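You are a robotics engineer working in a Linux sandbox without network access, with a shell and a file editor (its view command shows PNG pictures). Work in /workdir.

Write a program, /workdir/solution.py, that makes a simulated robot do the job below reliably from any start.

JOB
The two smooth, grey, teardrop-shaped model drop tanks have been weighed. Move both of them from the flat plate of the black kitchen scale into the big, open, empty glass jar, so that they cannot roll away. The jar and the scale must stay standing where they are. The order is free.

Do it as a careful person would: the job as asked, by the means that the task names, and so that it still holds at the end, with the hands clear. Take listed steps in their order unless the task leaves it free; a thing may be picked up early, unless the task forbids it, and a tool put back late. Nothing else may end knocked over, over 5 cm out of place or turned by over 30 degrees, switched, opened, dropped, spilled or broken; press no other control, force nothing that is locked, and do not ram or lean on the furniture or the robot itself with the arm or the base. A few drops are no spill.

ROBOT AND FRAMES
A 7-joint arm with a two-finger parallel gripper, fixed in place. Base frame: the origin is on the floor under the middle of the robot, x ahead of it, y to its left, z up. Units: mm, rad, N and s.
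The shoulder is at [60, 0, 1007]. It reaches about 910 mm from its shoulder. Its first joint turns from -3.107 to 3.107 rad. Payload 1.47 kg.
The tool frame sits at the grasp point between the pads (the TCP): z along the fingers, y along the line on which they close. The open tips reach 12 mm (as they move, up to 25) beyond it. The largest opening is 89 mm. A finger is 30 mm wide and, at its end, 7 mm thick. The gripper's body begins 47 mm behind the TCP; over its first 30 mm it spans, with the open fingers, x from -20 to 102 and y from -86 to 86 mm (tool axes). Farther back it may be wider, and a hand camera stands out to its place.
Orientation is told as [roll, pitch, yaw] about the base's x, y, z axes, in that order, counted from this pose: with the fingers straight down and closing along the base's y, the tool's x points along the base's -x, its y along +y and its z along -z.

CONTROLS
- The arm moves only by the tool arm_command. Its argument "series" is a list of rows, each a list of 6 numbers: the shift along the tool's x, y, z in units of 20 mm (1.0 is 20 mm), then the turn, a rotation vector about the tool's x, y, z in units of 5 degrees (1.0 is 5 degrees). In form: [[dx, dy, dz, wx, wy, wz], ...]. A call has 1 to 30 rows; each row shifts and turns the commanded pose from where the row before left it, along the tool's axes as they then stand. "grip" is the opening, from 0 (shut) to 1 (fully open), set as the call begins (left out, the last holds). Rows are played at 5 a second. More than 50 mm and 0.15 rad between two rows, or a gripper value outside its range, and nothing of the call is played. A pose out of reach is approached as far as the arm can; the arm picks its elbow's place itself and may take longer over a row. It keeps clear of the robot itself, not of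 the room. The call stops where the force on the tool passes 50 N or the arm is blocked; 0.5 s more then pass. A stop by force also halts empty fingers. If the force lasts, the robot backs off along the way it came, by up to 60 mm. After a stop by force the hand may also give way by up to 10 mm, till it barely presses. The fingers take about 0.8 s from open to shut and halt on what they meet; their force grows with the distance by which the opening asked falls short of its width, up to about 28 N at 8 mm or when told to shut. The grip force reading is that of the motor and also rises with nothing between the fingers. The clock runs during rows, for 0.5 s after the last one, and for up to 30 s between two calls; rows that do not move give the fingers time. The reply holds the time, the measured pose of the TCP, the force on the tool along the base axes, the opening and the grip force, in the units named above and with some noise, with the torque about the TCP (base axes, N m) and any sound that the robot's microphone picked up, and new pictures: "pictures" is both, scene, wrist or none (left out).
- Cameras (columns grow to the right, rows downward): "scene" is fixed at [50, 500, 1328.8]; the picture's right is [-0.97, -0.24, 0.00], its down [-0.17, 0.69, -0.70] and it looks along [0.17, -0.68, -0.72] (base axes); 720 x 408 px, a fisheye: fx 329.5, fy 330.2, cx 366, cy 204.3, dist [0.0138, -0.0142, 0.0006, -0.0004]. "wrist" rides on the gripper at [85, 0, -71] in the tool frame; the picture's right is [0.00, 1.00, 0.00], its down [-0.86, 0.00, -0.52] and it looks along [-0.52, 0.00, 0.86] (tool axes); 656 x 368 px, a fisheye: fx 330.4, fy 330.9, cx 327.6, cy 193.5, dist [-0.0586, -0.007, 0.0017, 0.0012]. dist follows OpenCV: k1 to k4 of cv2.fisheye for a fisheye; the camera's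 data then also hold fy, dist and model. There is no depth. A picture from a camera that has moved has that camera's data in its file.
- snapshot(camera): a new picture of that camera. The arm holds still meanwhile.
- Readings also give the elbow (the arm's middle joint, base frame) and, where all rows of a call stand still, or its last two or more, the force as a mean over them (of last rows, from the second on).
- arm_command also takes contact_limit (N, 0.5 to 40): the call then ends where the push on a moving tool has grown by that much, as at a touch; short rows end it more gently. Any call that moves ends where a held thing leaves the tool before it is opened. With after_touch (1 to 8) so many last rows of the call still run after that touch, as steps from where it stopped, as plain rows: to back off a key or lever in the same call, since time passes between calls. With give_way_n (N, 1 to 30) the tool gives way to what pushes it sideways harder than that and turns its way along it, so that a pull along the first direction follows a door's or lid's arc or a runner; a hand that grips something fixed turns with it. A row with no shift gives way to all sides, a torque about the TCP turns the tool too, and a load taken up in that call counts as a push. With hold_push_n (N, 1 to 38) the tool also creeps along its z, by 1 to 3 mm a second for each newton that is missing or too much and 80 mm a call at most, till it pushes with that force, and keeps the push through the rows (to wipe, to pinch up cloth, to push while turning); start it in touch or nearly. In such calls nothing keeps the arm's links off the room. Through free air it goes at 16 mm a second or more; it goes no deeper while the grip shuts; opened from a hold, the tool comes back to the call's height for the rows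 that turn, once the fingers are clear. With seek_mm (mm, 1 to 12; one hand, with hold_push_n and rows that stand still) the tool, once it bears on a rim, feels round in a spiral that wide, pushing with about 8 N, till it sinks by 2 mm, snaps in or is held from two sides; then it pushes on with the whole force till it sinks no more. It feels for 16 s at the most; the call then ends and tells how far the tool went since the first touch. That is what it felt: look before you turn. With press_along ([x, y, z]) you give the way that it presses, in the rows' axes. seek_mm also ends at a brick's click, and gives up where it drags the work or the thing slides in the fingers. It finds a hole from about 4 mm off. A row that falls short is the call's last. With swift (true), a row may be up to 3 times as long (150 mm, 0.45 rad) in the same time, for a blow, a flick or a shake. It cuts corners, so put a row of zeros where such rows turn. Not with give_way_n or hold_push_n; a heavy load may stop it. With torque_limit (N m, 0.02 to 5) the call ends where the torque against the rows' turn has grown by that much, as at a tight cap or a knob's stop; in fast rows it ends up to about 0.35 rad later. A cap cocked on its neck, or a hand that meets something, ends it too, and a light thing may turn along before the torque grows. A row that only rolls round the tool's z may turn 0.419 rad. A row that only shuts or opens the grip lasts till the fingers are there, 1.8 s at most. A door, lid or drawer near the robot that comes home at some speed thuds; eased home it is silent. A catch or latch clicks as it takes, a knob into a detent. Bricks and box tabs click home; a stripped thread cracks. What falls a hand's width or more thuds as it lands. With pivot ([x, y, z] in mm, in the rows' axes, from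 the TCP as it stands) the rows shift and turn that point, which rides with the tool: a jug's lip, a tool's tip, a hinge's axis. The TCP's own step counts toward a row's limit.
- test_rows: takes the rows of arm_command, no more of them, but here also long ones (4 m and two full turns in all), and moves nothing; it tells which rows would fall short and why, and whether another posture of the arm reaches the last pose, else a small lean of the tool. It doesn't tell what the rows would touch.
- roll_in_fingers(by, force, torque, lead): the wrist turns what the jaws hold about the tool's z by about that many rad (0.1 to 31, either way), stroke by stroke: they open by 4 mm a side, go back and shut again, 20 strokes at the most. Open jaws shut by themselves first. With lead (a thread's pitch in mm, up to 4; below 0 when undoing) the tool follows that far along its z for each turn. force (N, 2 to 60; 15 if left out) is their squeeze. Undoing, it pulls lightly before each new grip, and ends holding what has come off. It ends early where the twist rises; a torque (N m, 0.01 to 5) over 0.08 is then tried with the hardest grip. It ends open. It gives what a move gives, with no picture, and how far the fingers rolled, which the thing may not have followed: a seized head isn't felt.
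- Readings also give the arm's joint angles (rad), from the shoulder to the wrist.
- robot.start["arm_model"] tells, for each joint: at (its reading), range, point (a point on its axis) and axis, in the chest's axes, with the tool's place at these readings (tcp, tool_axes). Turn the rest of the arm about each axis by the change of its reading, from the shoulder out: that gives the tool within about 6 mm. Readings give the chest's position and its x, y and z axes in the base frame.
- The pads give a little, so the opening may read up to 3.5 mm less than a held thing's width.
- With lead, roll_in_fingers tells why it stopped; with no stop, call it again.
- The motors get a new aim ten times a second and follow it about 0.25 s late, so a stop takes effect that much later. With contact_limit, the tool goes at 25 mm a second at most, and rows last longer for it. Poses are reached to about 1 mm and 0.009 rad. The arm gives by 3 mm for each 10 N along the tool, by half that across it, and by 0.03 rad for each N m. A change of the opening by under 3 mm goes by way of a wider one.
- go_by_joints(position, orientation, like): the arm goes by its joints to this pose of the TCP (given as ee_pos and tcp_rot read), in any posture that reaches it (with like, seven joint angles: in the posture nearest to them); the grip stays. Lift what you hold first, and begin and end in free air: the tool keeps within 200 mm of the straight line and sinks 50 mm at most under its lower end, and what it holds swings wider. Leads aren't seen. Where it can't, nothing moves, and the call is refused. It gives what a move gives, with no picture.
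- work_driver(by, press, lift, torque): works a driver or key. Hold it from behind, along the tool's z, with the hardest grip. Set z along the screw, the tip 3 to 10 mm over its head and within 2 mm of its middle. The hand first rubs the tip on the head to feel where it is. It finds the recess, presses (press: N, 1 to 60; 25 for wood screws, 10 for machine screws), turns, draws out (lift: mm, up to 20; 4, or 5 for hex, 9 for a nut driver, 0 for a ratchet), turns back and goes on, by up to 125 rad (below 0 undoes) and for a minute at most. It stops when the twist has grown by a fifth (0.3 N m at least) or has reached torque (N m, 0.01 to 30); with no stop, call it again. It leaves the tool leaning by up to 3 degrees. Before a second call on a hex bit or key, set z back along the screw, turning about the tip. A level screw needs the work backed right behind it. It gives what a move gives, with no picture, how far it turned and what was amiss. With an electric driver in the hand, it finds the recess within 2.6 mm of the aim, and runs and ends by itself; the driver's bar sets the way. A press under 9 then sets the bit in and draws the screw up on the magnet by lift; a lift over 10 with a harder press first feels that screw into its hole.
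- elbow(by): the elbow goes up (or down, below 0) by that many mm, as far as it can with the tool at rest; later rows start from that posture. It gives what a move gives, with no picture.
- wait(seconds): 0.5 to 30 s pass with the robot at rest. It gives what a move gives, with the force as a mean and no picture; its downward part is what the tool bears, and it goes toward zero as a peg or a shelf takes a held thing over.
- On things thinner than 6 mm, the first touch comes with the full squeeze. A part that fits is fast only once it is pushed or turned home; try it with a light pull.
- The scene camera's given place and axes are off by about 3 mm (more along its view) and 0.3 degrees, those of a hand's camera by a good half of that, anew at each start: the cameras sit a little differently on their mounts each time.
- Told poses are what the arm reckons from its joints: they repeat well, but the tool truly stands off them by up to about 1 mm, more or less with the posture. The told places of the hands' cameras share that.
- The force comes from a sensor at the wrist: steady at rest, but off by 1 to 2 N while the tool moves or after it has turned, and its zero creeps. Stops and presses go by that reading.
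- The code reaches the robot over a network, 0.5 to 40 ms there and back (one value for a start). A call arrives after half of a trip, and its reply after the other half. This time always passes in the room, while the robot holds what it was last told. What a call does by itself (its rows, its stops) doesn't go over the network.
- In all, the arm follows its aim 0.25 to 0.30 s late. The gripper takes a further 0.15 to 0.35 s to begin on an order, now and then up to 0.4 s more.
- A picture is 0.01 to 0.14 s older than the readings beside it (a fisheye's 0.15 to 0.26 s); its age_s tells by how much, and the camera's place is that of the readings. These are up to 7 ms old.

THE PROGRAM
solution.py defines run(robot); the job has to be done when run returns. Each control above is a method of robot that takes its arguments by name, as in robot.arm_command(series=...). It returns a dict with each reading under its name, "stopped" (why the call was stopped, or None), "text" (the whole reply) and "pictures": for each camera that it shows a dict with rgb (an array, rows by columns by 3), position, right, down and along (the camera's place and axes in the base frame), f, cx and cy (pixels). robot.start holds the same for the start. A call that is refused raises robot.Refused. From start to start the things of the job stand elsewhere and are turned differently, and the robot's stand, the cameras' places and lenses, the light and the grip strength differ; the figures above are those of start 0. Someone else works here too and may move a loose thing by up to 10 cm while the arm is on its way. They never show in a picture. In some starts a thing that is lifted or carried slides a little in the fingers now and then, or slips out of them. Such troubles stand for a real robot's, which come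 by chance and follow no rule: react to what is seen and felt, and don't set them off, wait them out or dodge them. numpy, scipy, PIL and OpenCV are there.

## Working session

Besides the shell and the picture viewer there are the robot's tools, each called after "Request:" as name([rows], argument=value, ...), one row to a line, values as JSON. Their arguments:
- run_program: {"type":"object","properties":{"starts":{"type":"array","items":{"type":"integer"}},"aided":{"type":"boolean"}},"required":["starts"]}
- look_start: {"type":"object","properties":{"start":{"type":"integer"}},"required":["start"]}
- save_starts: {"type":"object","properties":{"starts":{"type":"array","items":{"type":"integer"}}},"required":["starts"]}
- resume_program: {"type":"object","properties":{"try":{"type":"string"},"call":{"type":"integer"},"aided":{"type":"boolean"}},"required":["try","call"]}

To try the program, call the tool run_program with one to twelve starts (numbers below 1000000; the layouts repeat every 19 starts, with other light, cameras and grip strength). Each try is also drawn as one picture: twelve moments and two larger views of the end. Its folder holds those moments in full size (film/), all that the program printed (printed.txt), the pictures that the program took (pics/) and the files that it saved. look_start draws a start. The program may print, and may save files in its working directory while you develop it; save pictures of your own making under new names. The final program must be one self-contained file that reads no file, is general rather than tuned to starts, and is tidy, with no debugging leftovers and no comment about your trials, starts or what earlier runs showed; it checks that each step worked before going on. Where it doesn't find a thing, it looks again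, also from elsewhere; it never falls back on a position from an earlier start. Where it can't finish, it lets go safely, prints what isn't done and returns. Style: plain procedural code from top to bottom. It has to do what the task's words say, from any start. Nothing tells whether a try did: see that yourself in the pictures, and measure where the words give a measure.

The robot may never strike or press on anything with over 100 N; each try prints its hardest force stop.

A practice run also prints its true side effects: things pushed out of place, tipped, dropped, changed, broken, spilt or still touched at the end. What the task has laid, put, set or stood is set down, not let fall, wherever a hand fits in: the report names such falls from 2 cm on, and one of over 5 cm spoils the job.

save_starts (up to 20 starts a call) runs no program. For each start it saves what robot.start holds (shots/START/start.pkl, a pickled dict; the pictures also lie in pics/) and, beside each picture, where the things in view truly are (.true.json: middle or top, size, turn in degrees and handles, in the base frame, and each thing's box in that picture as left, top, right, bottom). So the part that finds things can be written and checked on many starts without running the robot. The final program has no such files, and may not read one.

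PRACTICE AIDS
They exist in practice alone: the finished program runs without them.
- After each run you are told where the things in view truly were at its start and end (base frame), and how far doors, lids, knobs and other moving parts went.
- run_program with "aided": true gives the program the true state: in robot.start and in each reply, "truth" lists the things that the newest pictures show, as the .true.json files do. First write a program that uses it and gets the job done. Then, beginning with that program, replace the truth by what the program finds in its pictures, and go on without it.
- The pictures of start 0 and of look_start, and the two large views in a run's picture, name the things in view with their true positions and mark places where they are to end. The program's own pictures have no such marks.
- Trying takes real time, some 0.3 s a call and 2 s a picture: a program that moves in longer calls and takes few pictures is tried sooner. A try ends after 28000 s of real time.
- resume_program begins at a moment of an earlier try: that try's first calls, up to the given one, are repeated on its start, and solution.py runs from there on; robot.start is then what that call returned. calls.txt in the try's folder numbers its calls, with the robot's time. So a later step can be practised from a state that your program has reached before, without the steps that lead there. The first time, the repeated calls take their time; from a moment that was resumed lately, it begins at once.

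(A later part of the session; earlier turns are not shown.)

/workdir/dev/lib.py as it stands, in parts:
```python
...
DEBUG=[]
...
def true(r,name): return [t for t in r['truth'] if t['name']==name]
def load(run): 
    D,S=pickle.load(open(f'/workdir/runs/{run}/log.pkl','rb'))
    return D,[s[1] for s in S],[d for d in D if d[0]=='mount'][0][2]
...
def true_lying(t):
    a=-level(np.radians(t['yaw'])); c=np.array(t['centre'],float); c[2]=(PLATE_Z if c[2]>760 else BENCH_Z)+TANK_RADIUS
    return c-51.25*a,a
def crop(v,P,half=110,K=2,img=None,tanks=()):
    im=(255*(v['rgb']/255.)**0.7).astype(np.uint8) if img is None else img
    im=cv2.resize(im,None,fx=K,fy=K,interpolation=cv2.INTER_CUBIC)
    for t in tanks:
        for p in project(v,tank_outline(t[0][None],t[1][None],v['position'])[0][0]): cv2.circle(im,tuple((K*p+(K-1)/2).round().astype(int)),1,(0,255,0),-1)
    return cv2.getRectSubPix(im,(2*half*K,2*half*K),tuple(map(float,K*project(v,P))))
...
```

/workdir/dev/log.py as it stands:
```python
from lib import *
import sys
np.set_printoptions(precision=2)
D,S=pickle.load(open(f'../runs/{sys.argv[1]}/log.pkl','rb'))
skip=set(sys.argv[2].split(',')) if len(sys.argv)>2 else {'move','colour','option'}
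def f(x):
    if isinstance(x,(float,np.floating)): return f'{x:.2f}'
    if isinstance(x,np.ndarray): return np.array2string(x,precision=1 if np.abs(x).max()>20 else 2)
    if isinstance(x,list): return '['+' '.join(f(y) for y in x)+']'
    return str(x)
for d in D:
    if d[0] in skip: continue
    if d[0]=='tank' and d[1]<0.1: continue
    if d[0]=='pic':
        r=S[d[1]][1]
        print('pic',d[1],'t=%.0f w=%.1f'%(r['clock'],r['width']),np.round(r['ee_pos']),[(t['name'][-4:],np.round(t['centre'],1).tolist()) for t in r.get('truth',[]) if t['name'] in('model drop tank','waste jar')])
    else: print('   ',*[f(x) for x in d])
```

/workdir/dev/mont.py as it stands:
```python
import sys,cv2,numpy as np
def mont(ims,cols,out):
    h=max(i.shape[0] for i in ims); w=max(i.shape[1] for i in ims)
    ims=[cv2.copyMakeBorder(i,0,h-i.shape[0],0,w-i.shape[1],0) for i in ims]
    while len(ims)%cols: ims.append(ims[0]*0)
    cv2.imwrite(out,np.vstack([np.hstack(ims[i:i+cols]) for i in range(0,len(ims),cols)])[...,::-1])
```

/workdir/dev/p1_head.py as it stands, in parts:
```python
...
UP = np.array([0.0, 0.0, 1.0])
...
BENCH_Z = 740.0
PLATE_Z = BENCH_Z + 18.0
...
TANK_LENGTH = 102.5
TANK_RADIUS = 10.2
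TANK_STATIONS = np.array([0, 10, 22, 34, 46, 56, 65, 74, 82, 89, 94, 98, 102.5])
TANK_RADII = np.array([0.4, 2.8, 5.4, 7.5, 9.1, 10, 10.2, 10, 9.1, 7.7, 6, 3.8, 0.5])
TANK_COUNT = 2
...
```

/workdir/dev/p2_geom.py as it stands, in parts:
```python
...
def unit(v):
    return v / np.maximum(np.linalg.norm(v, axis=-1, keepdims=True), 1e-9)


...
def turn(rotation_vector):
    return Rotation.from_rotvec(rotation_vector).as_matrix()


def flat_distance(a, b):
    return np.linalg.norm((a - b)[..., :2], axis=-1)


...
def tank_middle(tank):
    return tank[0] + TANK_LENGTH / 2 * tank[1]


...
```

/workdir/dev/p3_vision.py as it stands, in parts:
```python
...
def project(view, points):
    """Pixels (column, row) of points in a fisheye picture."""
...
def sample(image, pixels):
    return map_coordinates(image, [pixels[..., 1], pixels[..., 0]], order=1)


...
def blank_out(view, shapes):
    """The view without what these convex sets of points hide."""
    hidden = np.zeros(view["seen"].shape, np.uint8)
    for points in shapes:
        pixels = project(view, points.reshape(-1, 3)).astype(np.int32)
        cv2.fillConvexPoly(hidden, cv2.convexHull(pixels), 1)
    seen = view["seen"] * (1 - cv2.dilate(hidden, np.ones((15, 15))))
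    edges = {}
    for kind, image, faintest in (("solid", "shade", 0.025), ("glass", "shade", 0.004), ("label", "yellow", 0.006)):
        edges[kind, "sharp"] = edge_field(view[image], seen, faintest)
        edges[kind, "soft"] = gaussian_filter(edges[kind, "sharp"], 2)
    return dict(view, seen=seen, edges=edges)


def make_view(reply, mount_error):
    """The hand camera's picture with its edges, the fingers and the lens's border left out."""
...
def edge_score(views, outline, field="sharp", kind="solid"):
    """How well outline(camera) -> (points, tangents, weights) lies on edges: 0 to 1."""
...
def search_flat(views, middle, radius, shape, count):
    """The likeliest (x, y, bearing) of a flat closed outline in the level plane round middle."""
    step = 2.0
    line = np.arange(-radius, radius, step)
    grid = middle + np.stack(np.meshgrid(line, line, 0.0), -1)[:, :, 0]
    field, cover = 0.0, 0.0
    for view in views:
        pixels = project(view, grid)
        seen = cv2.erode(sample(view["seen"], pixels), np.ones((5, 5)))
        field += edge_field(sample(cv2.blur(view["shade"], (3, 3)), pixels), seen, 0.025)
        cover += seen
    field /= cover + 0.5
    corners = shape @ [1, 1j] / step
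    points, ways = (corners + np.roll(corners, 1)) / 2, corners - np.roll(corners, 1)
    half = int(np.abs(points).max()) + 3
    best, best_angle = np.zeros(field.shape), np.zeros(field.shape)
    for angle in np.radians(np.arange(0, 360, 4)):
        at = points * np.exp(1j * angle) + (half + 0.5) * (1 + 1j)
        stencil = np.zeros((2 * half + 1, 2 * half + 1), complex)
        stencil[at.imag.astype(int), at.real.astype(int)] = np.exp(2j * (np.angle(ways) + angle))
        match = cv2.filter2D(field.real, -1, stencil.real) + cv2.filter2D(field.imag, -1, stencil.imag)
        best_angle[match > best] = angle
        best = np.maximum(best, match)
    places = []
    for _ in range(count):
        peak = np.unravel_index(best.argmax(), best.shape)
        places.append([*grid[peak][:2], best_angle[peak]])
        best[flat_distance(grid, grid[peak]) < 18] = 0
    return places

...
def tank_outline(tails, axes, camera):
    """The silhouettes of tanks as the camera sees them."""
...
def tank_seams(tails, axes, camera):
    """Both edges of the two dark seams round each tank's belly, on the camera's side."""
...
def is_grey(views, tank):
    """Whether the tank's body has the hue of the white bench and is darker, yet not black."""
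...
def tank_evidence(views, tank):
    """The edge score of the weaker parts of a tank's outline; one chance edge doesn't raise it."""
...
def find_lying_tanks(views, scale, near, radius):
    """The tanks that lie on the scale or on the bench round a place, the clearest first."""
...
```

View /workdir/dev/o.png

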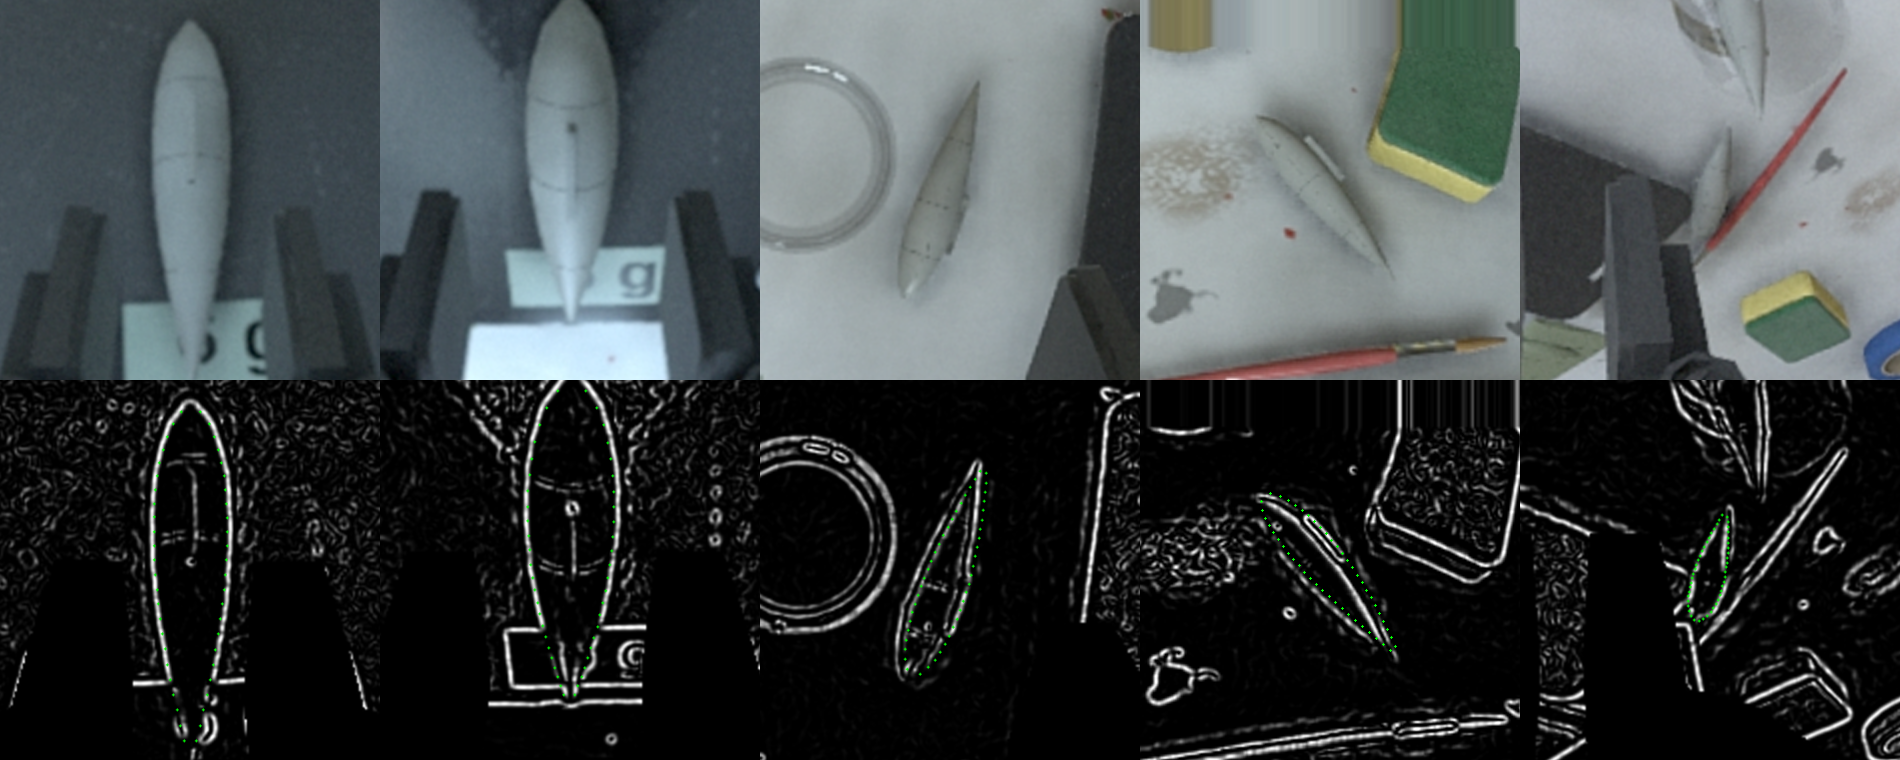

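```bash
cd /workdir/dev; nproc; python3 - <<'E'
s=open('p1_head.py').read()
s=s.replace('''TANK_RADIUS = 10.2
TANK_STATIONS = np.array([0, 10, 22, 34, 46, 56, 65, 74, 82, 89, 94, 98, 102.5])
TANK_RADII = np.array([0.4, 2.8, 5.4, 7.5, 9.1, 10, 10.2, 10, 9.1, 7.7, 6, 3.8, 0.5])''','''TANK_RADIUS = 9.7  # on which it lies
TANK_STATIONS = np.array([0, 10, 22, 34, 46, 56, 66, 75, 82, 89, 94, 98, 102.5])
TANK_RADII = np.array([0.5, 2.8, 5.4, 7.6, 9.2, 10.1, 10.35, 10.1, 9.5, 8.1, 6.5, 4.6, 0.5])''')
open('p1_head.py','w').write(s)
E
cat > t13.py <<'E'
from lib import *
from multiprocessing import Pool
import sys
cv2.setNumThreads(1)
def parts(views,tank,kind,tol):
    tot=0;cnt=0
    for v in views:
        p,t,w=(x[0] for x in tank_outline(tank[0][None],tank[1][None],v['position']))
        px=project(v,p); way=unit(project(v,p+.2*t)-px)
        q=px+np.linspace(-tol,tol,5)[:,None,None]*way[:,::-1]*[1,-1]
        e=(sample(v['edges'][kind,'sharp'],q)*(way@[1,-1j])**2)
        tot+=w*np.stack([e.real.max(0),(np.abs(e)*np.exp(-(np.angle(e)/.5)**2)).max(0)]); cnt+=w*sample(v['seen'],px)
    return tot,cnt
def job(a):
    run,i=a
    D,S,me=load(run); r=S[i]; v=make_view(r,me)
    sc=[true(x,'kitchen scale') for x in S[:5]]; sc=[s for s in sc if s][0][0]; scale=(np.array([*sc['centre'][:2],PLATE_Z]),turn(np.radians(sc['yaw'])*UP))
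    spot=v['position']+np.array(v['along'])*(BENCH_Z-v['position'][2])/v['along'][2]
    got=[]
    import lib; lib.distinct_tanks=lambda views,c,l: c
    C=lib.find_lying_tanks([v],scale,spot,240)
    T=[true_lying(t) for t in true(r,'model drop tank') if 740<t['centre'][2]<775]
    allT=[np.array(t['centre']) for t in true(r,'model drop tank')]
    out=[]
    for c in C:
        errs=[np.linalg.norm(c[0]-t[0])+np.linalg.norm(c[0]+100*c[1]-t[0]-100*t[1]) for t in T]
        near=min([99]+[np.linalg.norm(project(v,t)-project(v,tank_middle(c))) for t in allT])
        DEBUG.clear(); g=is_grey([v],c)
        out.append(dict(run=run,i=i,tank=c,err=min([999]+errs)/2,k=int(np.argmin(errs)) if errs else -1,near=near,col=DEBUG[-1][1] if DEBUG else np.ones(3),old=tank_evidence([v],c),solid=parts([v],c,'solid',1.5),glass=parts([v],c,'glass',1.5)))
    vis=[(run,i,k,t[0][2],sample(v['seen'],project(v,t[0]+np.arange(0,103,5)[:,None]*t[1])).mean(),flat_distance(tank_middle(t),spot)) for k,t in enumerate(T)]
    return out,vis
if __name__=='__main__':
    J=[]
    for run in sorted(glob.glob('../runs/00[56]*')):
        run=run.split('/')[-1]; D,S,me=load(run); seen=set()
        for i,r in enumerate(S):
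            key=(tuple(np.round(np.array(r['ee_pos'])/25)),str([t['centre'] for t in true(r,'model drop tank')]))
            if r['width']>25 and i>2 and key not in seen and r['ee_pos'][2]<950: J.append((run,i)); seen.add(key)
    print(len(J)); R=Pool(4).map(job,J,1); pickle.dump(R,open('c13.pkl','wb'))
E
time OMP_NUM_THREADS=1 python3 t13.py
cat > t14.py <<'E'
from lib import *
R=pickle.load(open('c13.pkl','rb'))
np.set_printoptions(precision=2)
def ev(c,kind,j,n): tot,cnt=c[kind]; return np.sort(tot[j].reshape(8,6).sum(1)/np.maximum(cnt.reshape(8,6).sum(1),2.7))[:n].mean()
M={'old':lambda c:c['old']}
for kind in('solid','glass'):
  for j in(0,1):
    for n in(5,8): M[f'{kind}{j}_{n}']=lambda c,kind=kind,j=j,n=n:ev(c,kind,j,n)
grey=lambda c:np.ptp(c['col'])<.3 and -1.5<c['col'].mean()<0
for name,m in M.items():
    P=[];B=[];N=[];miss=[]
    for out,vis in R:
        for run,i,k,z,s,d in vis:
            if s>.95 and d<180:
                c=[m(c) for c in out if c['k']==k and c['err']<7]
                if c:(P if z>760 else B).append(max(c))
                else: miss.append((run[4:],i,k))
        N+=[m(c) for c in out if c['near']>45 and grey(c)]
    print(name,len(P),np.percentile(P,[0,3,10,50]),len(B),np.percentile(B,[0,10,25,50]),np.sort(N)[::-1][[0,1,3,10,30]])
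print(miss)
cols=np.array([c['col'] for out,_ in R for c in out if c['err']<5]); print(np.percentile(cols.mean(1),[0,1,50,99,100]),np.percentile(np.ptp(cols,axis=1),[50,90,99,100]))
E
python3 t14.py
```

```text
2
170
old 147 [0.29 0.33 0.43 0.61] 7 [0.19 0.2  0.21 0.27] [0.35 0.31 0.28 0.26 0.23]
solid0_5 147 [0.38 0.51 0.58 0.73] 7 [0.31 0.32 0.33 0.35] [0.57 0.56 0.55 0.53 0.47]
solid0_8 147 [0.53 0.62 0.68 0.77] 7 [0.42 0.44 0.45 0.46] [0.66 0.64 0.64 0.62 0.59]
solid1_5 147 [0.31 0.43 0.52 0.66] 7 [0.2  0.21 0.22 0.23] [0.42 0.41 0.4  0.38 0.33]
solid1_8 147 [0.47 0.56 0.62 0.71] 7 [0.32 0.33 0.34 0.38] [0.54 0.51 0.51 0.49 0.46]
glass0_5 147 [0.47 0.56 0.61 0.74] 7 [0.37 0.38 0.39 0.43] [0.59 0.59 0.57 0.55 0.5 ]
glass0_8 147 [0.59 0.66 0.69 0.78] 7 [0.48 0.5  0.51 0.53] [0.68 0.67 0.66 0.64 0.61]
glass1_5 147 [0.37 0.45 0.54 0.67] 7 [0.23 0.24 0.26 0.28] [0.43 0.42 0.41 0.4  0.35]
glass1_8 147 [0.51 0.58 0.64 0.72] 7 [0.36 0.37 0.38 0.42] [0.55 0.54 0.52 0.51 0.48]
[('start3', 20, 0), ('start3', 31, 0), ('start3', 36, 1), ('start4', 17, 1), ('start4', 19, 1), ('start4', 46, 0), ('start4', 47, 0), ('start6', 10, 0), ('start6', 11, 0), ('start6', 13, 0), ('start6', 14, 0), ('start6', 15, 0), ('start6', 20, 0), ('start6', 21, 0), ('start6', 21, 1), ('start6', 29, 0), ('start6', 30, 1), ('start6', 31, 1), ('start6', 32, 1), ('start6', 37, 1), ('start6', 38, 1), ('start6', 40, 1), ('start6', 41, 1), ('start6', 42, 1), ('start6', 47, 0), ('start6', 47, 1), ('start6', 48, 1), ('start6', 61, 1), ('start6', 62, 1), ('start6', 63, 0)]
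[-0.86 -0.84 -0.58 -0.37 -0.37] [0.06 0.09 0.11 0.18]
real	1m39.662s
user	3m15.367s
sys	0m2.138s
```

```bash
cd /workdir/dev; cat > t15.py <<'E'
exec(open('t14.py').read().split('for name,m')[0])
m=M['solid1_5']; N=[]
for out,_ in R:
    c=[c for c in out if c['near']>45 and grey(c)]
    if c: N.append(max(c,key=m))
N.sort(key=lambda c:-m(c)); ims=[]
for c in N[:32:2]:
    D,S,me=load(c['run']); v=make_view(S[c['i']],me); ims.append(crop(v,tank_middle(c['tank']),60,tanks=[c['tank']]))
for run,i,k in [('start3', 20, 0), ('start3', 31, 0), ('start4', 17, 1), ('start4', 46, 0), ('start6', 10, 0), ('start6', 21, 1), ('start6', 47, 0),('start6', 62, 1)]:
    D,S,me=load('006_'+run); v=make_view(S[i],me); t=[true_lying(t) for t in true(S[i],'model drop tank') if 740<t['centre'][2]<775][k]; ims.append(crop(v,tank_middle(t),60))
mont(ims,8,'o.png')
E
python3 t15.py
```

```text
(no output)
```

View /workdir/dev/o.png

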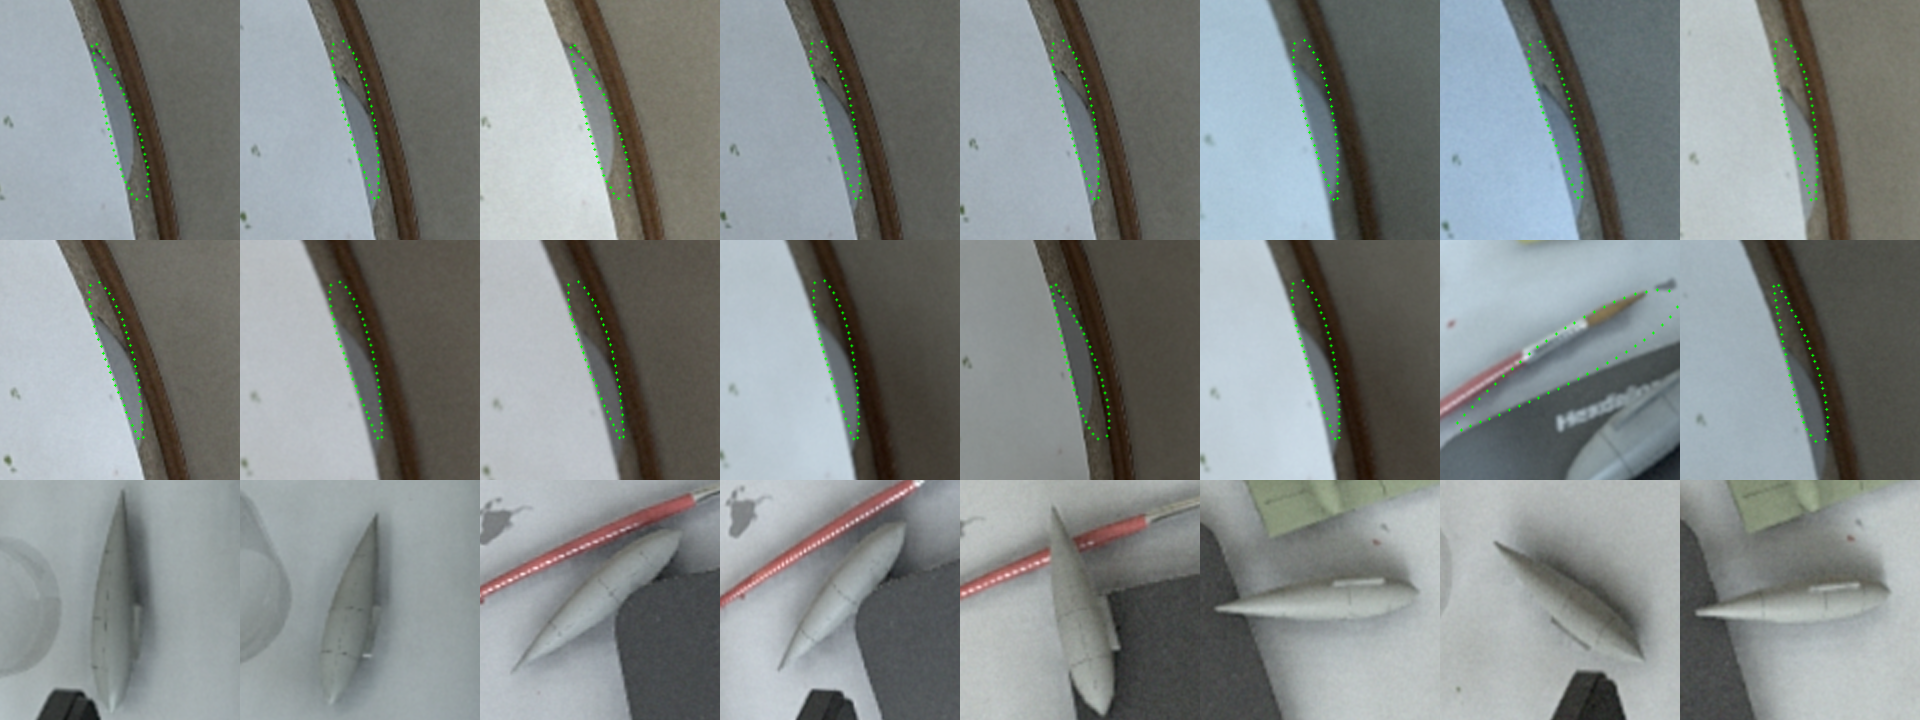

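```bash
cd /workdir/dev; for r in 005_start1 005_start2 006_start10 006_start4; do echo $r; python3 log.py $r colour,option,tank,held,jar,inside | cut -c1-110 | grep -B5 -A1 -E 'REFUSED|JOINTS'; done; python3 - <<'E'
import pickle
s=pickle.load(open('/workdir/shots/0/start.pkl','rb'))
m=s['arm_model']
print({k:(v if k!='joints' else '') for k,v in m.items()} if isinstance(m,dict) else '')
for j in (m['joints'] if isinstance(m,dict) and 'joints' in m else m): print(j)
E
```

```text
005_start1
pic 19 t=102 w=88.8 [369. 513. 964.] [('tank', [464.0, 504.0, 795.0]), (' jar', [453.0, 509.0, 786.0]), ('tank
    move 102.70 [457.9 507.2 964.4] 1.15 [ 1.04  0.78 -0.16  0.92 -0.03  1.54 -1.04] 88.80
pic 20 t=103 w=88.8 [458. 507. 964.] [('tank', [464.0, 504.0, 795.0]), (' jar', [453.0, 509.0, 786.0]), ('tank
    move 108.40 [470. 504. 963.] 245.79 [ 0.96  1.08 -0.2   0.37  0.09  1.85 -0.5 ] 88.80
    move 109.20 [470.5 502.9 962.3] 240.59 [ 0.95  1.07 -0.2   0.38  0.1   1.85 -0.45] 88.80
    JOINTS [0.93 0.81 -0.33 0.92 0.41 1.42 1.74]
pic 21 t=113 w=88.8 [524. 502. 964.] [('tank', [464.0, 504.0, 795.0]), (' jar', [453.0, 509.0, 786.0]), ('tank
--
pic 26 t=148 w=9.2 [427. 578. 963.] [('tank', [464.0, 504.0, 795.0]), (' jar', [453.0, 509.0, 786.0]), ('tank'
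pic 27 t=151 w=9.2 [427. 578. 963.] [('tank', [464.0, 504.0, 795.0]), (' jar', [453.0, 509.0, 786.0]), ('tank'
    heldat [421.3 579.4 916.2] 45.09
    move 154.80 [430.4 563.6 961. ] 303.65 [ 1.11  1.04 -0.09  0.49 -0.18  1.7  -1.28] 9.20
    move 155.50 [430.9 562.9 961.9] 305.19 [ 1.1   1.09 -0.1   0.39 -0.17  1.75 -1.27] 9.20
    REFUSED
    move 157.50 [401.6 443.1 964.2] 0.47 [ 0.86  0.25  0.12  1.75 -0.23  1.08 -1.84] 9.20
005_start2
pic 25 t=185 w=7.7 [337. 622. 963.] [('tank', [372.0, 539.0, 792.0]), (' jar', [364.0, 545.0, 786.0]), ('tank'
pic 26 t=189 w=7.7 [337. 622. 963.] [('tank', [372.0, 539.0, 792.0]), (' jar', [364.0, 545.0, 786.0]), ('tank'
    heldat [329.4 623.8 910. ] 49.89
    move 192.80 [344.8 607.2 962.8] 310.82 [ 1.29  1.07 -0.27  0.42 -0.03  1.74 -1.15] 7.70
    move 193.50 [344.8 605.1 961.5] 308.28 [ 1.29  1.07 -0.27  0.43 -0.02  1.75 -1.12] 7.70
    REFUSED
    move 195.80 [323.5 471.7 963.9] 0.64 [ 1.32  0.19 -0.22  1.84 -0.13  1.05 -1.9 ] 7.70
--
pic 40 t=260 w=88.7 [282. 535. 964.] [('tank', [375.0, 535.0, 794.0]), (' jar', [364.0, 545.0, 786.0]), ('tank
    move 261.80 [380.8 559.3 963.2] 0.89 [ 1.28  0.79 -0.34  0.94  0.09  1.52 -1.09] 88.70
pic 41 t=263 w=88.7 [380. 559. 963.] [('tank', [375.0, 535.0, 794.0]), (' jar', [364.0, 545.0, 786.0]), ('tank
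    move 266.90 [393.  558.7 963.4] 244.72 [ 1.13  1.07 -0.34  0.39  0.21  1.84 -0.52] 88.70
    move 267.90 [393.9 557.6 963.2] 234.65 [ 1.12  1.07 -0.31  0.41  0.21  1.84 -0.41] 88.70
    JOINTS [1.14 0.81 -0.45 0.95 0.50 1.42 1.70]
pic 42 t=272 w=88.7 [444. 560. 964.] [('tank', [375.0, 535.0, 794.0]), (' jar', [364.0, 545.0, 786.0]), ('tank
006_start10
    move 115.60 [342.6 511.  963.6] 0.70 [ 1.42  0.38 -0.5   1.63  0.38  1.15  1.74] 8.10
pic 18 t=116 w=8.1 [343. 511. 964.] [('tank', [381.0, 588.0, 792.0]), (' jar', [384.0, 583.0, 786.0]), ('tank'
    heldat [348.9 502.5 913.1] 48.40
    move 125.00 [349.5 529.5 964.8] 308.99 [ 1.03  1.08 -0.17  0.37  0.33  2.04  0.53] 8.10
    move 125.80 [349.8 529.  964.7] 307.39 [ 1.03  1.05 -0.13  0.42  0.28  2.02  0.51] 8.10
    REFUSED
    move 129.20 [442.3 566.3 964.2] 0.40 [ 1.12  0.82 -0.41  0.92  0.47  1.43  1.72] 8.10
006_start4
pic 35 t=229 w=88.4 [378. 485. 965.] [('tank', [473.0, 472.0, 795.0]), (' jar', [461.0, 478.0, 786.0]), ('tank
    move 230.10 [480.5 490.1 964. ] 0.78 [ 0.86  0.78  0.11  0.91 -0.22  1.55 -0.96] 88.40
pic 36 t=231 w=88.4 [480. 490. 963.] [('tank', [473.0, 472.0, 795.0]), (' jar', [461.0, 478.0, 786.0]), ('tank
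    move 235.60 [490.9 488.1 963.1] 250.57 [ 0.89  1.02 -0.02  0.48 -0.07  1.79 -0.51] 88.40
    move 236.90 [492.5 484.8 961.7] 231.61 [ 0.88  0.99 -0.05  0.54 -0.01  1.77 -0.34] 88.40
    JOINTS [0.91 0.80 -0.37 0.95 0.44 1.41 1.72]
pic 37 t=241 w=88.4 [542. 480. 964.] [('tank', [473.0, 472.0, 795.0]), (' jar', [461.0, 478.0, 786.0]), ('tank
{'at': [1.22051, -0.85137, -0.76445, 2.05024, -0.55676, 1.74969, -2.596], 'range': [[-3.05433, 3.05433], [-2.02458, 2.05949], [-3.05433, 3.05433], [-0.05236, 3.15905], [-3.05433, 3.05433], [-1.65806, 3.10669], [-3.05433, 3.05433]], 'point': [[60.0, 0.0, 0.0], [60.0, 0.0, 0.0], [-15.6, -207.0, 193.1], [27.1, -196.0, 221.6], [326.3, -61.9, 347.2], [326.3, -61.9, 347.2], [391.2, -22.4, 250.2]], 'axis': [[0.0, 0.0, 1.0], [-0.9393, 0.3432, 0.0], [-0.2581, -0.7065, 0.659], [-0.5215, 0.6761, 0.5206], [0.8407, 0.5115, 0.1778], [-0.5199, 0.8542, 0.0007], [-0.0005, 0.0004, -1.0]], 'slides': [False, False, False, False, False, False, False], 'tcp': [391.1, -22.3, 100.4], 'tool_axes': [[-1.0, -0.0011, 0.0005], [-0.0011, 1.0, 0.0004], [-0.0005, 0.0004, -1.0]]}
at
range
point
axis
slides
tcp
tool_axes
```

```bash
cd /workdir; python3 - <<'E'
import sys; sys.path.insert(0,'dev')
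from lib import *
D,S,me=load('005_start1')
for i in (9,10,11): print(S[i]['clock'],S[i]['ee_pos'])
E
sed -n 26,38p runs/005_start1/calls.txt
cat > solution.py <<'E'
def run(robot):
    print(robot.start['ee_pos'], robot.start['width'])
    robot.arm_command(series=[[0.]*6]*8, grip=0.2)
    robot.arm_command(series=[[-0.64,0,-0.77,0,0,0]]*6)
    robot.wait(seconds=2)
E
```

```text
55.4 [448.9, 510.6, 916.6]
58.7 [447.3, 511.1, 881.1]
62.0 [444.0, 511.5, 847.1]
26 49.5 s arm_command
27 51.8 s arm_command
28 54.7 s arm_command
29 55.4 s arm_command
30 58.0 s arm_command
31 58.7 s arm_command
32 61.3 s arm_command
33 62.0 s arm_command
34 63.8 s arm_command
35 64.5 s arm_command
36 69.0 s arm_command
37 70.7 s arm_command
38 71.4 s arm_command
```

Request:
resume_program(try="005_start1", call=31)

```text
start 1: the program ran to its end; ended at 66 s after 3 calls; force stops 0; side effects: none; picture: runs/008_start1/film.png
truly, at the start (base frame, mm): model drop tank middle [529.0, 379.0, 769.0], turned -119.0 degrees; waste jar middle [453.0, 509.0, 786.0], turned 149.0 degrees; model drop tank middle [587.0, 284.0, 769.0], turned -61.0 degrees; kitchen scale tare button middle [558.0, 240.0, 759.0], slid to -0.0 (shut 0.0, open 2.0)
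truly, at the end (base frame, mm): model drop tank middle [444.0, 509.0, 792.0], turned 157.0 degrees; waste jar middle [453.0, 509.0, 786.0], turned 149.0 degrees; model drop tank middle [587.0, 284.0, 769.0], turned -61.0 degrees; spare mixing cup middle [502.0, 693.0, 759.0], turned -5.0 degrees; art brush middle [615.0, 502.0, 745.0], turned -37.0 degrees; paint stirrer middle [396.0, 685.0, 742.0], turned -47.0 degrees; spare mixing cup middle [566.0, 693.0, 759.0], turned 35.0 degrees; kitchen scale middle [580.0, 339.0, 749.0], turned -45.0 degrees; paint stirrer middle [414.0, 718.0, 742.0], turned -41.0 degrees; spare mixing cup middle [523.0, 764.0, 759.0], turned -45.0 degrees; kitchen scale tare button middle [558.0, 240.0, 759.0], slid to -0.0 (shut 0.0, open 2.0); sponge middle [778.0, 537.0, 756.0]; waste jar lid middle [725.0, 675.0, 746.0], turned -45.0 degrees
truly, parts that move: kitchen scale tare button slides from 0 (shut) to 2 (open) mm: -0 at the start, -0 to -0 on the way, -0 at the end
[447.2, 510.9, 880.8] 8.0
```

```bash
cd /workdir/dev; mkdir -p old_tail; cp p[1-6]_*.py old_tail/; python3 - <<'E'
s=open('p3_vision.py').read()
s=s.replace('''        stencil = np.zeros((2 * half + 1, 2 * half + 1), complex)
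        stencil[at.imag.astype(int), at.real.astype(int)] = np.exp(2j * (np.angle(ways) + angle))
        match = cv2.filter2D(field.real, -1, stencil.real) + cv2.filter2D(field.imag, -1, stencil.imag)
''','''        match = 1.0
        for side, side_ways in zip(np.split(at, 2), np.split(ways, 2)):  # both sides have to show
            stencil = np.zeros((2 * half + 1, 2 * half + 1), complex)
            stencil[side.imag.astype(int), side.real.astype(int)] = np.exp(2j * (np.angle(side_ways) + angle))
            match *= np.maximum(cv2.filter2D(field.real, -1, stencil.real)
                                + cv2.filter2D(field.imag, -1, stencil.imag), 0)
''')
s=s.replace('pixels), seen, 0.025)','pixels), seen, 0.015)')
s=s.replace('("solid", "shade", 0.025)','("solid", "shade", 0.012)')
open('p3_vision.py','w').write(s)
s=open('t13.py').read()
s=s.replace("def job(a):\n    run,i=a\n","""def inner(views,tank):
    out=[]
    for v in views:
        p=tank_outline(tank[0][None],tank[1][None],v['position'])[0][0].reshape(2,-1,3)[:,3:-1]
        px=project(v,np.array([p[0]+k*(p[1]-p[0]) for k in(-.35,.22,.5,.78,1.35)]))
        low, high = np.percentile(v["shade"][v["seen"] > 0], [80, 96])
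        bench = np.median(v["rgb"][(v["shade"] >= low) & (v["shade"] <= high)], 0)
        c=np.stack([np.log((sample(v['rgb'][...,k].astype(float),px)+1)/(bench[k]+1)) for k in range(3)],-1); c[sample(v['seen'],px)<.99]=np.nan
        out.append(c)
    return np.concatenate(out,1)
def job(a):
    run,i=a
""")
s=s.replace("    got=[]\n","    V=[v]+([make_view(S[i-1],me)] if r['width']>80 and S[i-1]['width']>80 and np.linalg.norm(np.subtract(r['ee_pos'],S[i-1]['ee_pos']))<100 else [])\n").replace("[v],","V,").replace("tank=c,","tank=c,nv=len(V),inner=inner(V,c),seam=edge_score(V,lambda cam:tank_seams(c[0][None],c[1][None],cam),kind='glass')[0],")
open('t13.py','w').write(s.replace('Pool(4)','Pool(2)'))
E
time OMP_NUM_THREADS=1 python3 t13.py; python3 t14.py
```

```text
170
old 148 [0.23 0.31 0.45 0.62] 11 [0.21 0.21 0.24 0.28] [0.29 0.28 0.27 0.27 0.23]
solid0_5 148 [0.3  0.52 0.61 0.74] 11 [0.26 0.34 0.38 0.4 ] [0.53 0.51 0.48 0.44 0.41]
solid0_8 148 [0.41 0.63 0.69 0.78] 11 [0.39 0.47 0.48 0.51] [0.62 0.62 0.59 0.57 0.55]
solid1_5 148 [0.24 0.44 0.55 0.67] 11 [0.19 0.24 0.26 0.28] [0.36 0.36 0.33 0.31 0.27]
solid1_8 148 [0.35 0.55 0.64 0.72] 11 [0.31 0.35 0.37 0.39] [0.5  0.49 0.48 0.46 0.44]
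glass0_5 148 [0.31 0.54 0.61 0.74] 11 [0.27 0.36 0.4  0.42] [0.56 0.54 0.5  0.48 0.45]
glass0_8 148 [0.43 0.65 0.7  0.78] 11 [0.4  0.48 0.5  0.53] [0.65 0.64 0.62 0.6  0.57]
glass1_5 148 [0.24 0.44 0.55 0.67] 11 [0.2  0.25 0.27 0.29] [0.39 0.38 0.35 0.33 0.29]
glass1_8 148 [0.36 0.56 0.65 0.72] 11 [0.32 0.36 0.39 0.41] [0.52 0.51 0.49 0.47 0.44]
[('start3', 20, 0), ('start3', 36, 1), ('start4', 19, 1), ('start4', 46, 0), ('start4', 47, 0), ('start6', 10, 0), ('start6', 11, 0), ('start6', 13, 0), ('start6', 15, 0), ('start6', 20, 0), ('start6', 20, 1), ('start6', 21, 0), ('start6', 29, 0), ('start6', 30, 1), ('start6', 31, 1), ('start6', 32, 1), ('start6', 37, 1), ('start6', 38, 1), ('start6', 40, 1), ('start6', 41, 1), ('start6', 42, 1), ('start6', 47, 1), ('start6', 48, 1), ('start6', 62, 1), ('start6', 63, 0)]
[-0.93 -0.86 -0.61 -0.37 -0.29] [0.06 0.09 0.15 0.18]
real	3m23.964s
user	6m38.380s
sys	0m2.296s
```

```bash
cd /workdir/dev; cat > t16.py <<'E'
exec(open('t14.py').read().split('for name,m')[0])
import warnings; warnings.simplefilter('ignore')
def feats(c):
    I=c['inner']; g=I.mean(-1); i=g[1:4]
    return np.array([c['old'],M['solid1_5'](c),c['seam'],np.nanpercentile(i,10),np.nanmedian(i),np.nanpercentile(i,90),np.nanpercentile(np.ptp(I[1:4],axis=-1),85),np.nanmedian(np.minimum(abs(g[0]-g[1]),abs(g[4]-g[3])))])
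for out,vis in R:
    for run,i,k,z,s,d in vis:
        if s>.95 and d<180:
            c=[c for c in out if c['k']==k]
            if not c: print(run,i,'none'); continue
            c=min(c,key=lambda c:c['err'])
            if z<760 or c['old']<.35: print(run[4:],i,k,c['nv'],round(z),round(c['err']),feats(c))
N=[c for out,_ in R for c in out if c['near']>45 and grey(c)]
N.sort(key=lambda c:-c['old']); seen=[]
for c in N[:150]:
    m=tank_middle(c['tank'])
    if all(r!=c['run'] or np.linalg.norm(m-q)>20 for r,q in seen):
        seen.append((c['run'],m))
        if len(seen)<25: print('N',c['run'][4:],c['i'],c['nv'],m.round(),feats(c))
P=np.array([feats(c) for out,_ in R for c in out if c['err']<5]); print(np.nanpercentile(P,[0,2,50,98,100],axis=0))
E
python3 t16.py
```

```text
start1 3 1 1 768 1 [ 0.29  0.57 -0.08 -1.34 -0.8  -0.22  0.2   1.16]
start1 4 1 2 768 2 [ 0.31  0.6  -0.07 -1.3  -0.73 -0.14  0.23  1.03]
start1 15 0 1 768 2 [ 0.33  0.54 -0.09 -1.33 -0.78 -0.21  0.21  1.06]
start1 16 0 2 768 2 [ 0.31  0.59 -0.1  -1.29 -0.73 -0.12  0.22  0.98]
start1 24 0 1 768 2 [ 0.33  0.56  0.01 -1.13 -0.45 -0.06  0.24  0.87]
start3 20 0 1 750 11 [ 0.25  0.29 -0.17 -0.88 -0.73 -0.56  0.08  0.35]
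start3 28 0 2 750 3 [ 0.35  0.36 -0.06 -1.08 -0.82 -0.57  0.1   0.27]
start3 31 0 1 750 3 [ 0.26  0.27 -0.05 -0.99 -0.75 -0.53  0.09  0.22]
start3 36 0 1 750 3 [ 0.35  0.37 -0.04 -1.06 -0.87 -0.65  0.09  0.22]
start3 36 1 1 750 8 [ 0.17  0.19 -0.06 -0.72 -0.62 -0.53  0.05  0.14]
start4 17 1 1 750 4 [ 0.33  0.29 -0.04 -0.64 -0.51 -0.26  0.08  0.26]
start4 19 1 1 750 10 [ 0.15  0.27 -0.05 -1.13 -0.49 -0.26  0.19  0.32]
start4 20 1 1 750 4 [ 0.35  0.24 -0.1  -0.78 -0.63 -0.37  0.07  0.27]
start4 22 1 1 750 2 [ 0.32  0.27 -0.06 -0.96 -0.61 -0.37  0.07  0.25]
start4 31 0 1 750 6 [ 0.23  0.33 -0.16 -0.86 -0.48 -0.27  0.07  0.22]
start4 39 0 2 750 5 [ 0.26  0.28 -0.06 -0.99 -0.62 -0.44  0.07  0.33]
start4 46 0 1 750 13 [ 0.18  0.22 -0.13 -0.99 -0.47 -0.23  0.08  0.22]
start4 47 0 1 750 36 [ 0.12  0.11 -0.21 -1.63 -1.13 -0.84  0.87  0.3 ]
start5 12 0 1 768 1 [ 0.28  0.55  0.03 -0.86 -0.59 -0.5   0.07  0.92]
start5 18 0 1 768 1 [ 0.3   0.44  0.04 -1.03 -0.51 -0.22  0.11  0.58]
start6 10 0 1 768 33 [ 0.09  0.11 -0.09 -1.61 -1.07 -0.38  0.11  0.08]
start6 11 0 2 768 14 [ 0.08  0.09 -0.08 -1.27 -0.83 -0.32  0.14  0.18]
start6 13 0 1 768 39 [ 0.12  0.14 -0.17 -1.59 -1.24 -0.44  0.1   0.08]
start6 14 0 2 768 2 [ 0.22  0.22 -0.06 -1.03 -0.65 -0.36  0.13  0.14]
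start6 15 0 1 768 63 [ 0.09  0.1  -0.09 -1.45 -0.81 -0.32  0.74  0.03]
start6 20 0 1 768 11 [ 0.14  0.18 -0.17 -0.89 -0.62 -0.36  0.1   0.15]
start6 20 1 1 750 12 [ 0.11  0.2  -0.01 -0.65 -0.3  -0.13  0.07  0.11]
start6 21 0 2 768 20 [ 0.1   0.12 -0.14 -1.6  -0.58 -0.29  0.09  0.18]
start6 21 1 2 750 4 [ 0.2   0.25 -0.12 -0.99 -0.38 -0.16  0.1   0.1 ]
start6 29 0 1 768 31 [ 0.1   0.13  0.01 -1.78 -0.88 -0.38  0.11  0.1 ]
start6 30 1 1 750 120 [ 0.05  0.12 -0.13 -1.65 -1.58 -1.46  0.07  0.07]
start6 31 1 2 750 123 [ 0.21  0.27 -0.14 -1.69 -1.61 -0.41  0.08  0.16]
start6 32 1 1 750 122 [ 0.1   0.19 -0.1  -1.76 -1.66 -1.15  0.12  0.29]
006_start6 37 none
006_start6 38 none
start6 40 1 1 750 107 [ 0.14  0.17 -0.02 -1.69 -1.61 -0.44  0.07  0.05]
start6 41 1 2 750 105 [ 0.1   0.15 -0.05 -1.68 -1.61 -1.53  0.09  0.08]
start6 42 1 1 750 135 [ 0.11  0.16 -0.1  -1.81 -1.69 -0.4   0.15  0.57]
start6 47 0 1 750 2 [ 0.21  0.19 -0.09 -1.14 -0.74 -0.38  0.17  0.12]
start6 47 1 1 750 127 [ 0.17  0.23 -0.08 -1.66 -1.61 -0.51  0.08  0.12]
start6 48 1 2 750 126 [ 0.11  0.19 -0.1  -1.67 -1.61 -0.48  0.09  0.21]
start6 61 1 1 750 7 [ 0.28  0.33 -0.18 -0.72 -0.33 -0.12  0.09  0.16]
start6 62 1 1 750 106 [ 0.08  0.16  0.03 -1.56 -1.49 -0.37  0.05  0.05]
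start6 63 0 1 750 10 [ 0.1   0.11 -0.13 -1.41 -1.14 -0.58  0.14  0.28]
N start5 12 1 [629. 475. 750.] [ 0.29  0.31 -0.21 -0.97 -0.67 -0.46  0.57  0.42]
N start0 5 1 [620. 455. 768.] [ 0.28  0.36 -0.22 -0.78 -0.58 -0.39  0.77  0.51]
N start0 5 1 [627. 474. 750.] [ 0.27  0.28 -0.19 -0.84 -0.59 -0.41  0.79  0.47]
N start2 23 1 [596. 479. 768.] [ 0.27  0.27 -0.14 -0.88 -0.59 -0.4   0.54  0.46]
N start4 5 1 [660. 416. 768.] [ 0.27  0.31 -0.09 -0.79 -0.51 -0.35  0.54  0.24]
N start0 14 1 [648. 452. 750.] [ 0.27  0.32 -0.14 -0.85 -0.49 -0.34  0.06  0.41]
N start9 8 1 [596. 311. 768.] [ 0.27  0.3  -0.12 -1.65 -0.84 -0.53  0.17  0.94]
N start1 24 1 [636. 441. 768.] [ 0.27  0.23 -0.14 -0.73 -0.48 -0.3   0.49  0.26]
N start8 5 1 [647. 427. 768.] [ 0.26  0.31 -0.14 -0.9  -0.47 -0.24  0.05  0.6 ]
N start8 5 1 [622. 477. 750.] [ 0.26  0.26 -0.13 -0.84 -0.49 -0.32  0.53  0.4 ]
N start10 25 1 [675. 497. 750.] [ 0.26  0.33 -0.11 -0.77 -0.34 -0.18  0.05  0.39]
N start1 24 1 [619. 459. 768.] [ 0.26  0.24 -0.08 -0.68 -0.47 -0.16  0.63  0.27]
N start8 19 1 [627. 451. 768.] [ 0.25  0.25 -0.13 -0.76 -0.46 -0.32  0.48  0.31]
N start3 5 1 [622. 457. 768.] [ 0.25  0.26 -0.13 -0.76 -0.55 -0.31  0.67  0.37]
N start9 11 1 [585. 421. 768.] [ 0.25  0.24 -0.14 -0.69 -0.46 -0.29  0.46  0.21]
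N start3 15 1 [621. 481. 750.] [ 0.24  0.29 -0.13 -0.74 -0.61 -0.33  0.72  0.26]
N start5 12 1 [646. 430. 768.] [ 0.24  0.27 -0.12 -0.93 -0.62 -0.37  0.05  0.55]
N start6 56 1 [371. 363. 750.] [ 0.24  0.2  -0.05 -1.35 -0.89 -0.03  0.32  0.1 ]
N start9 7 2 [630. 353. 768.] [ 0.23  0.26 -0.12 -1.59 -1.41 -0.37  0.05  0.12]
N start4 5 1 [686. 412. 750.] [ 0.23  0.26 -0.16 -0.82 -0.53 -0.36  0.05  0.39]
N start0 5 1 [645. 431. 768.] [ 0.23  0.3  -0.15 -0.83 -0.46 -0.27  0.04  0.5 ]
N start9 10 2 [614. 440. 750.] [ 0.23  0.23 -0.21 -0.86 -0.66 -0.44  0.62  0.29]
N start4 46 1 [673. 447. 750.] [ 0.22  0.2  -0.16 -1.27 -0.85 -0.48  0.54  0.21]
N start6 32 1 [716. 450. 750.] [ 0.22  0.25 -0.13 -0.88 -0.72 -0.48  0.11  0.29]
[[ 0.14  0.13 -0.16 -1.47 -0.97 -0.67  0.05  0.1 ]
 [ 0.23  0.24 -0.13 -1.33 -0.85 -0.64  0.07  0.14]
 [ 0.6   0.66 -0.05 -0.97 -0.62 -0.37  0.11  0.92]
 [ 0.72  0.78  0.1  -0.74 -0.4  -0.13  0.21  1.44]
 [ 0.79  0.81  0.13 -0.5  -0.34 -0.03  0.24  1.72]]
```

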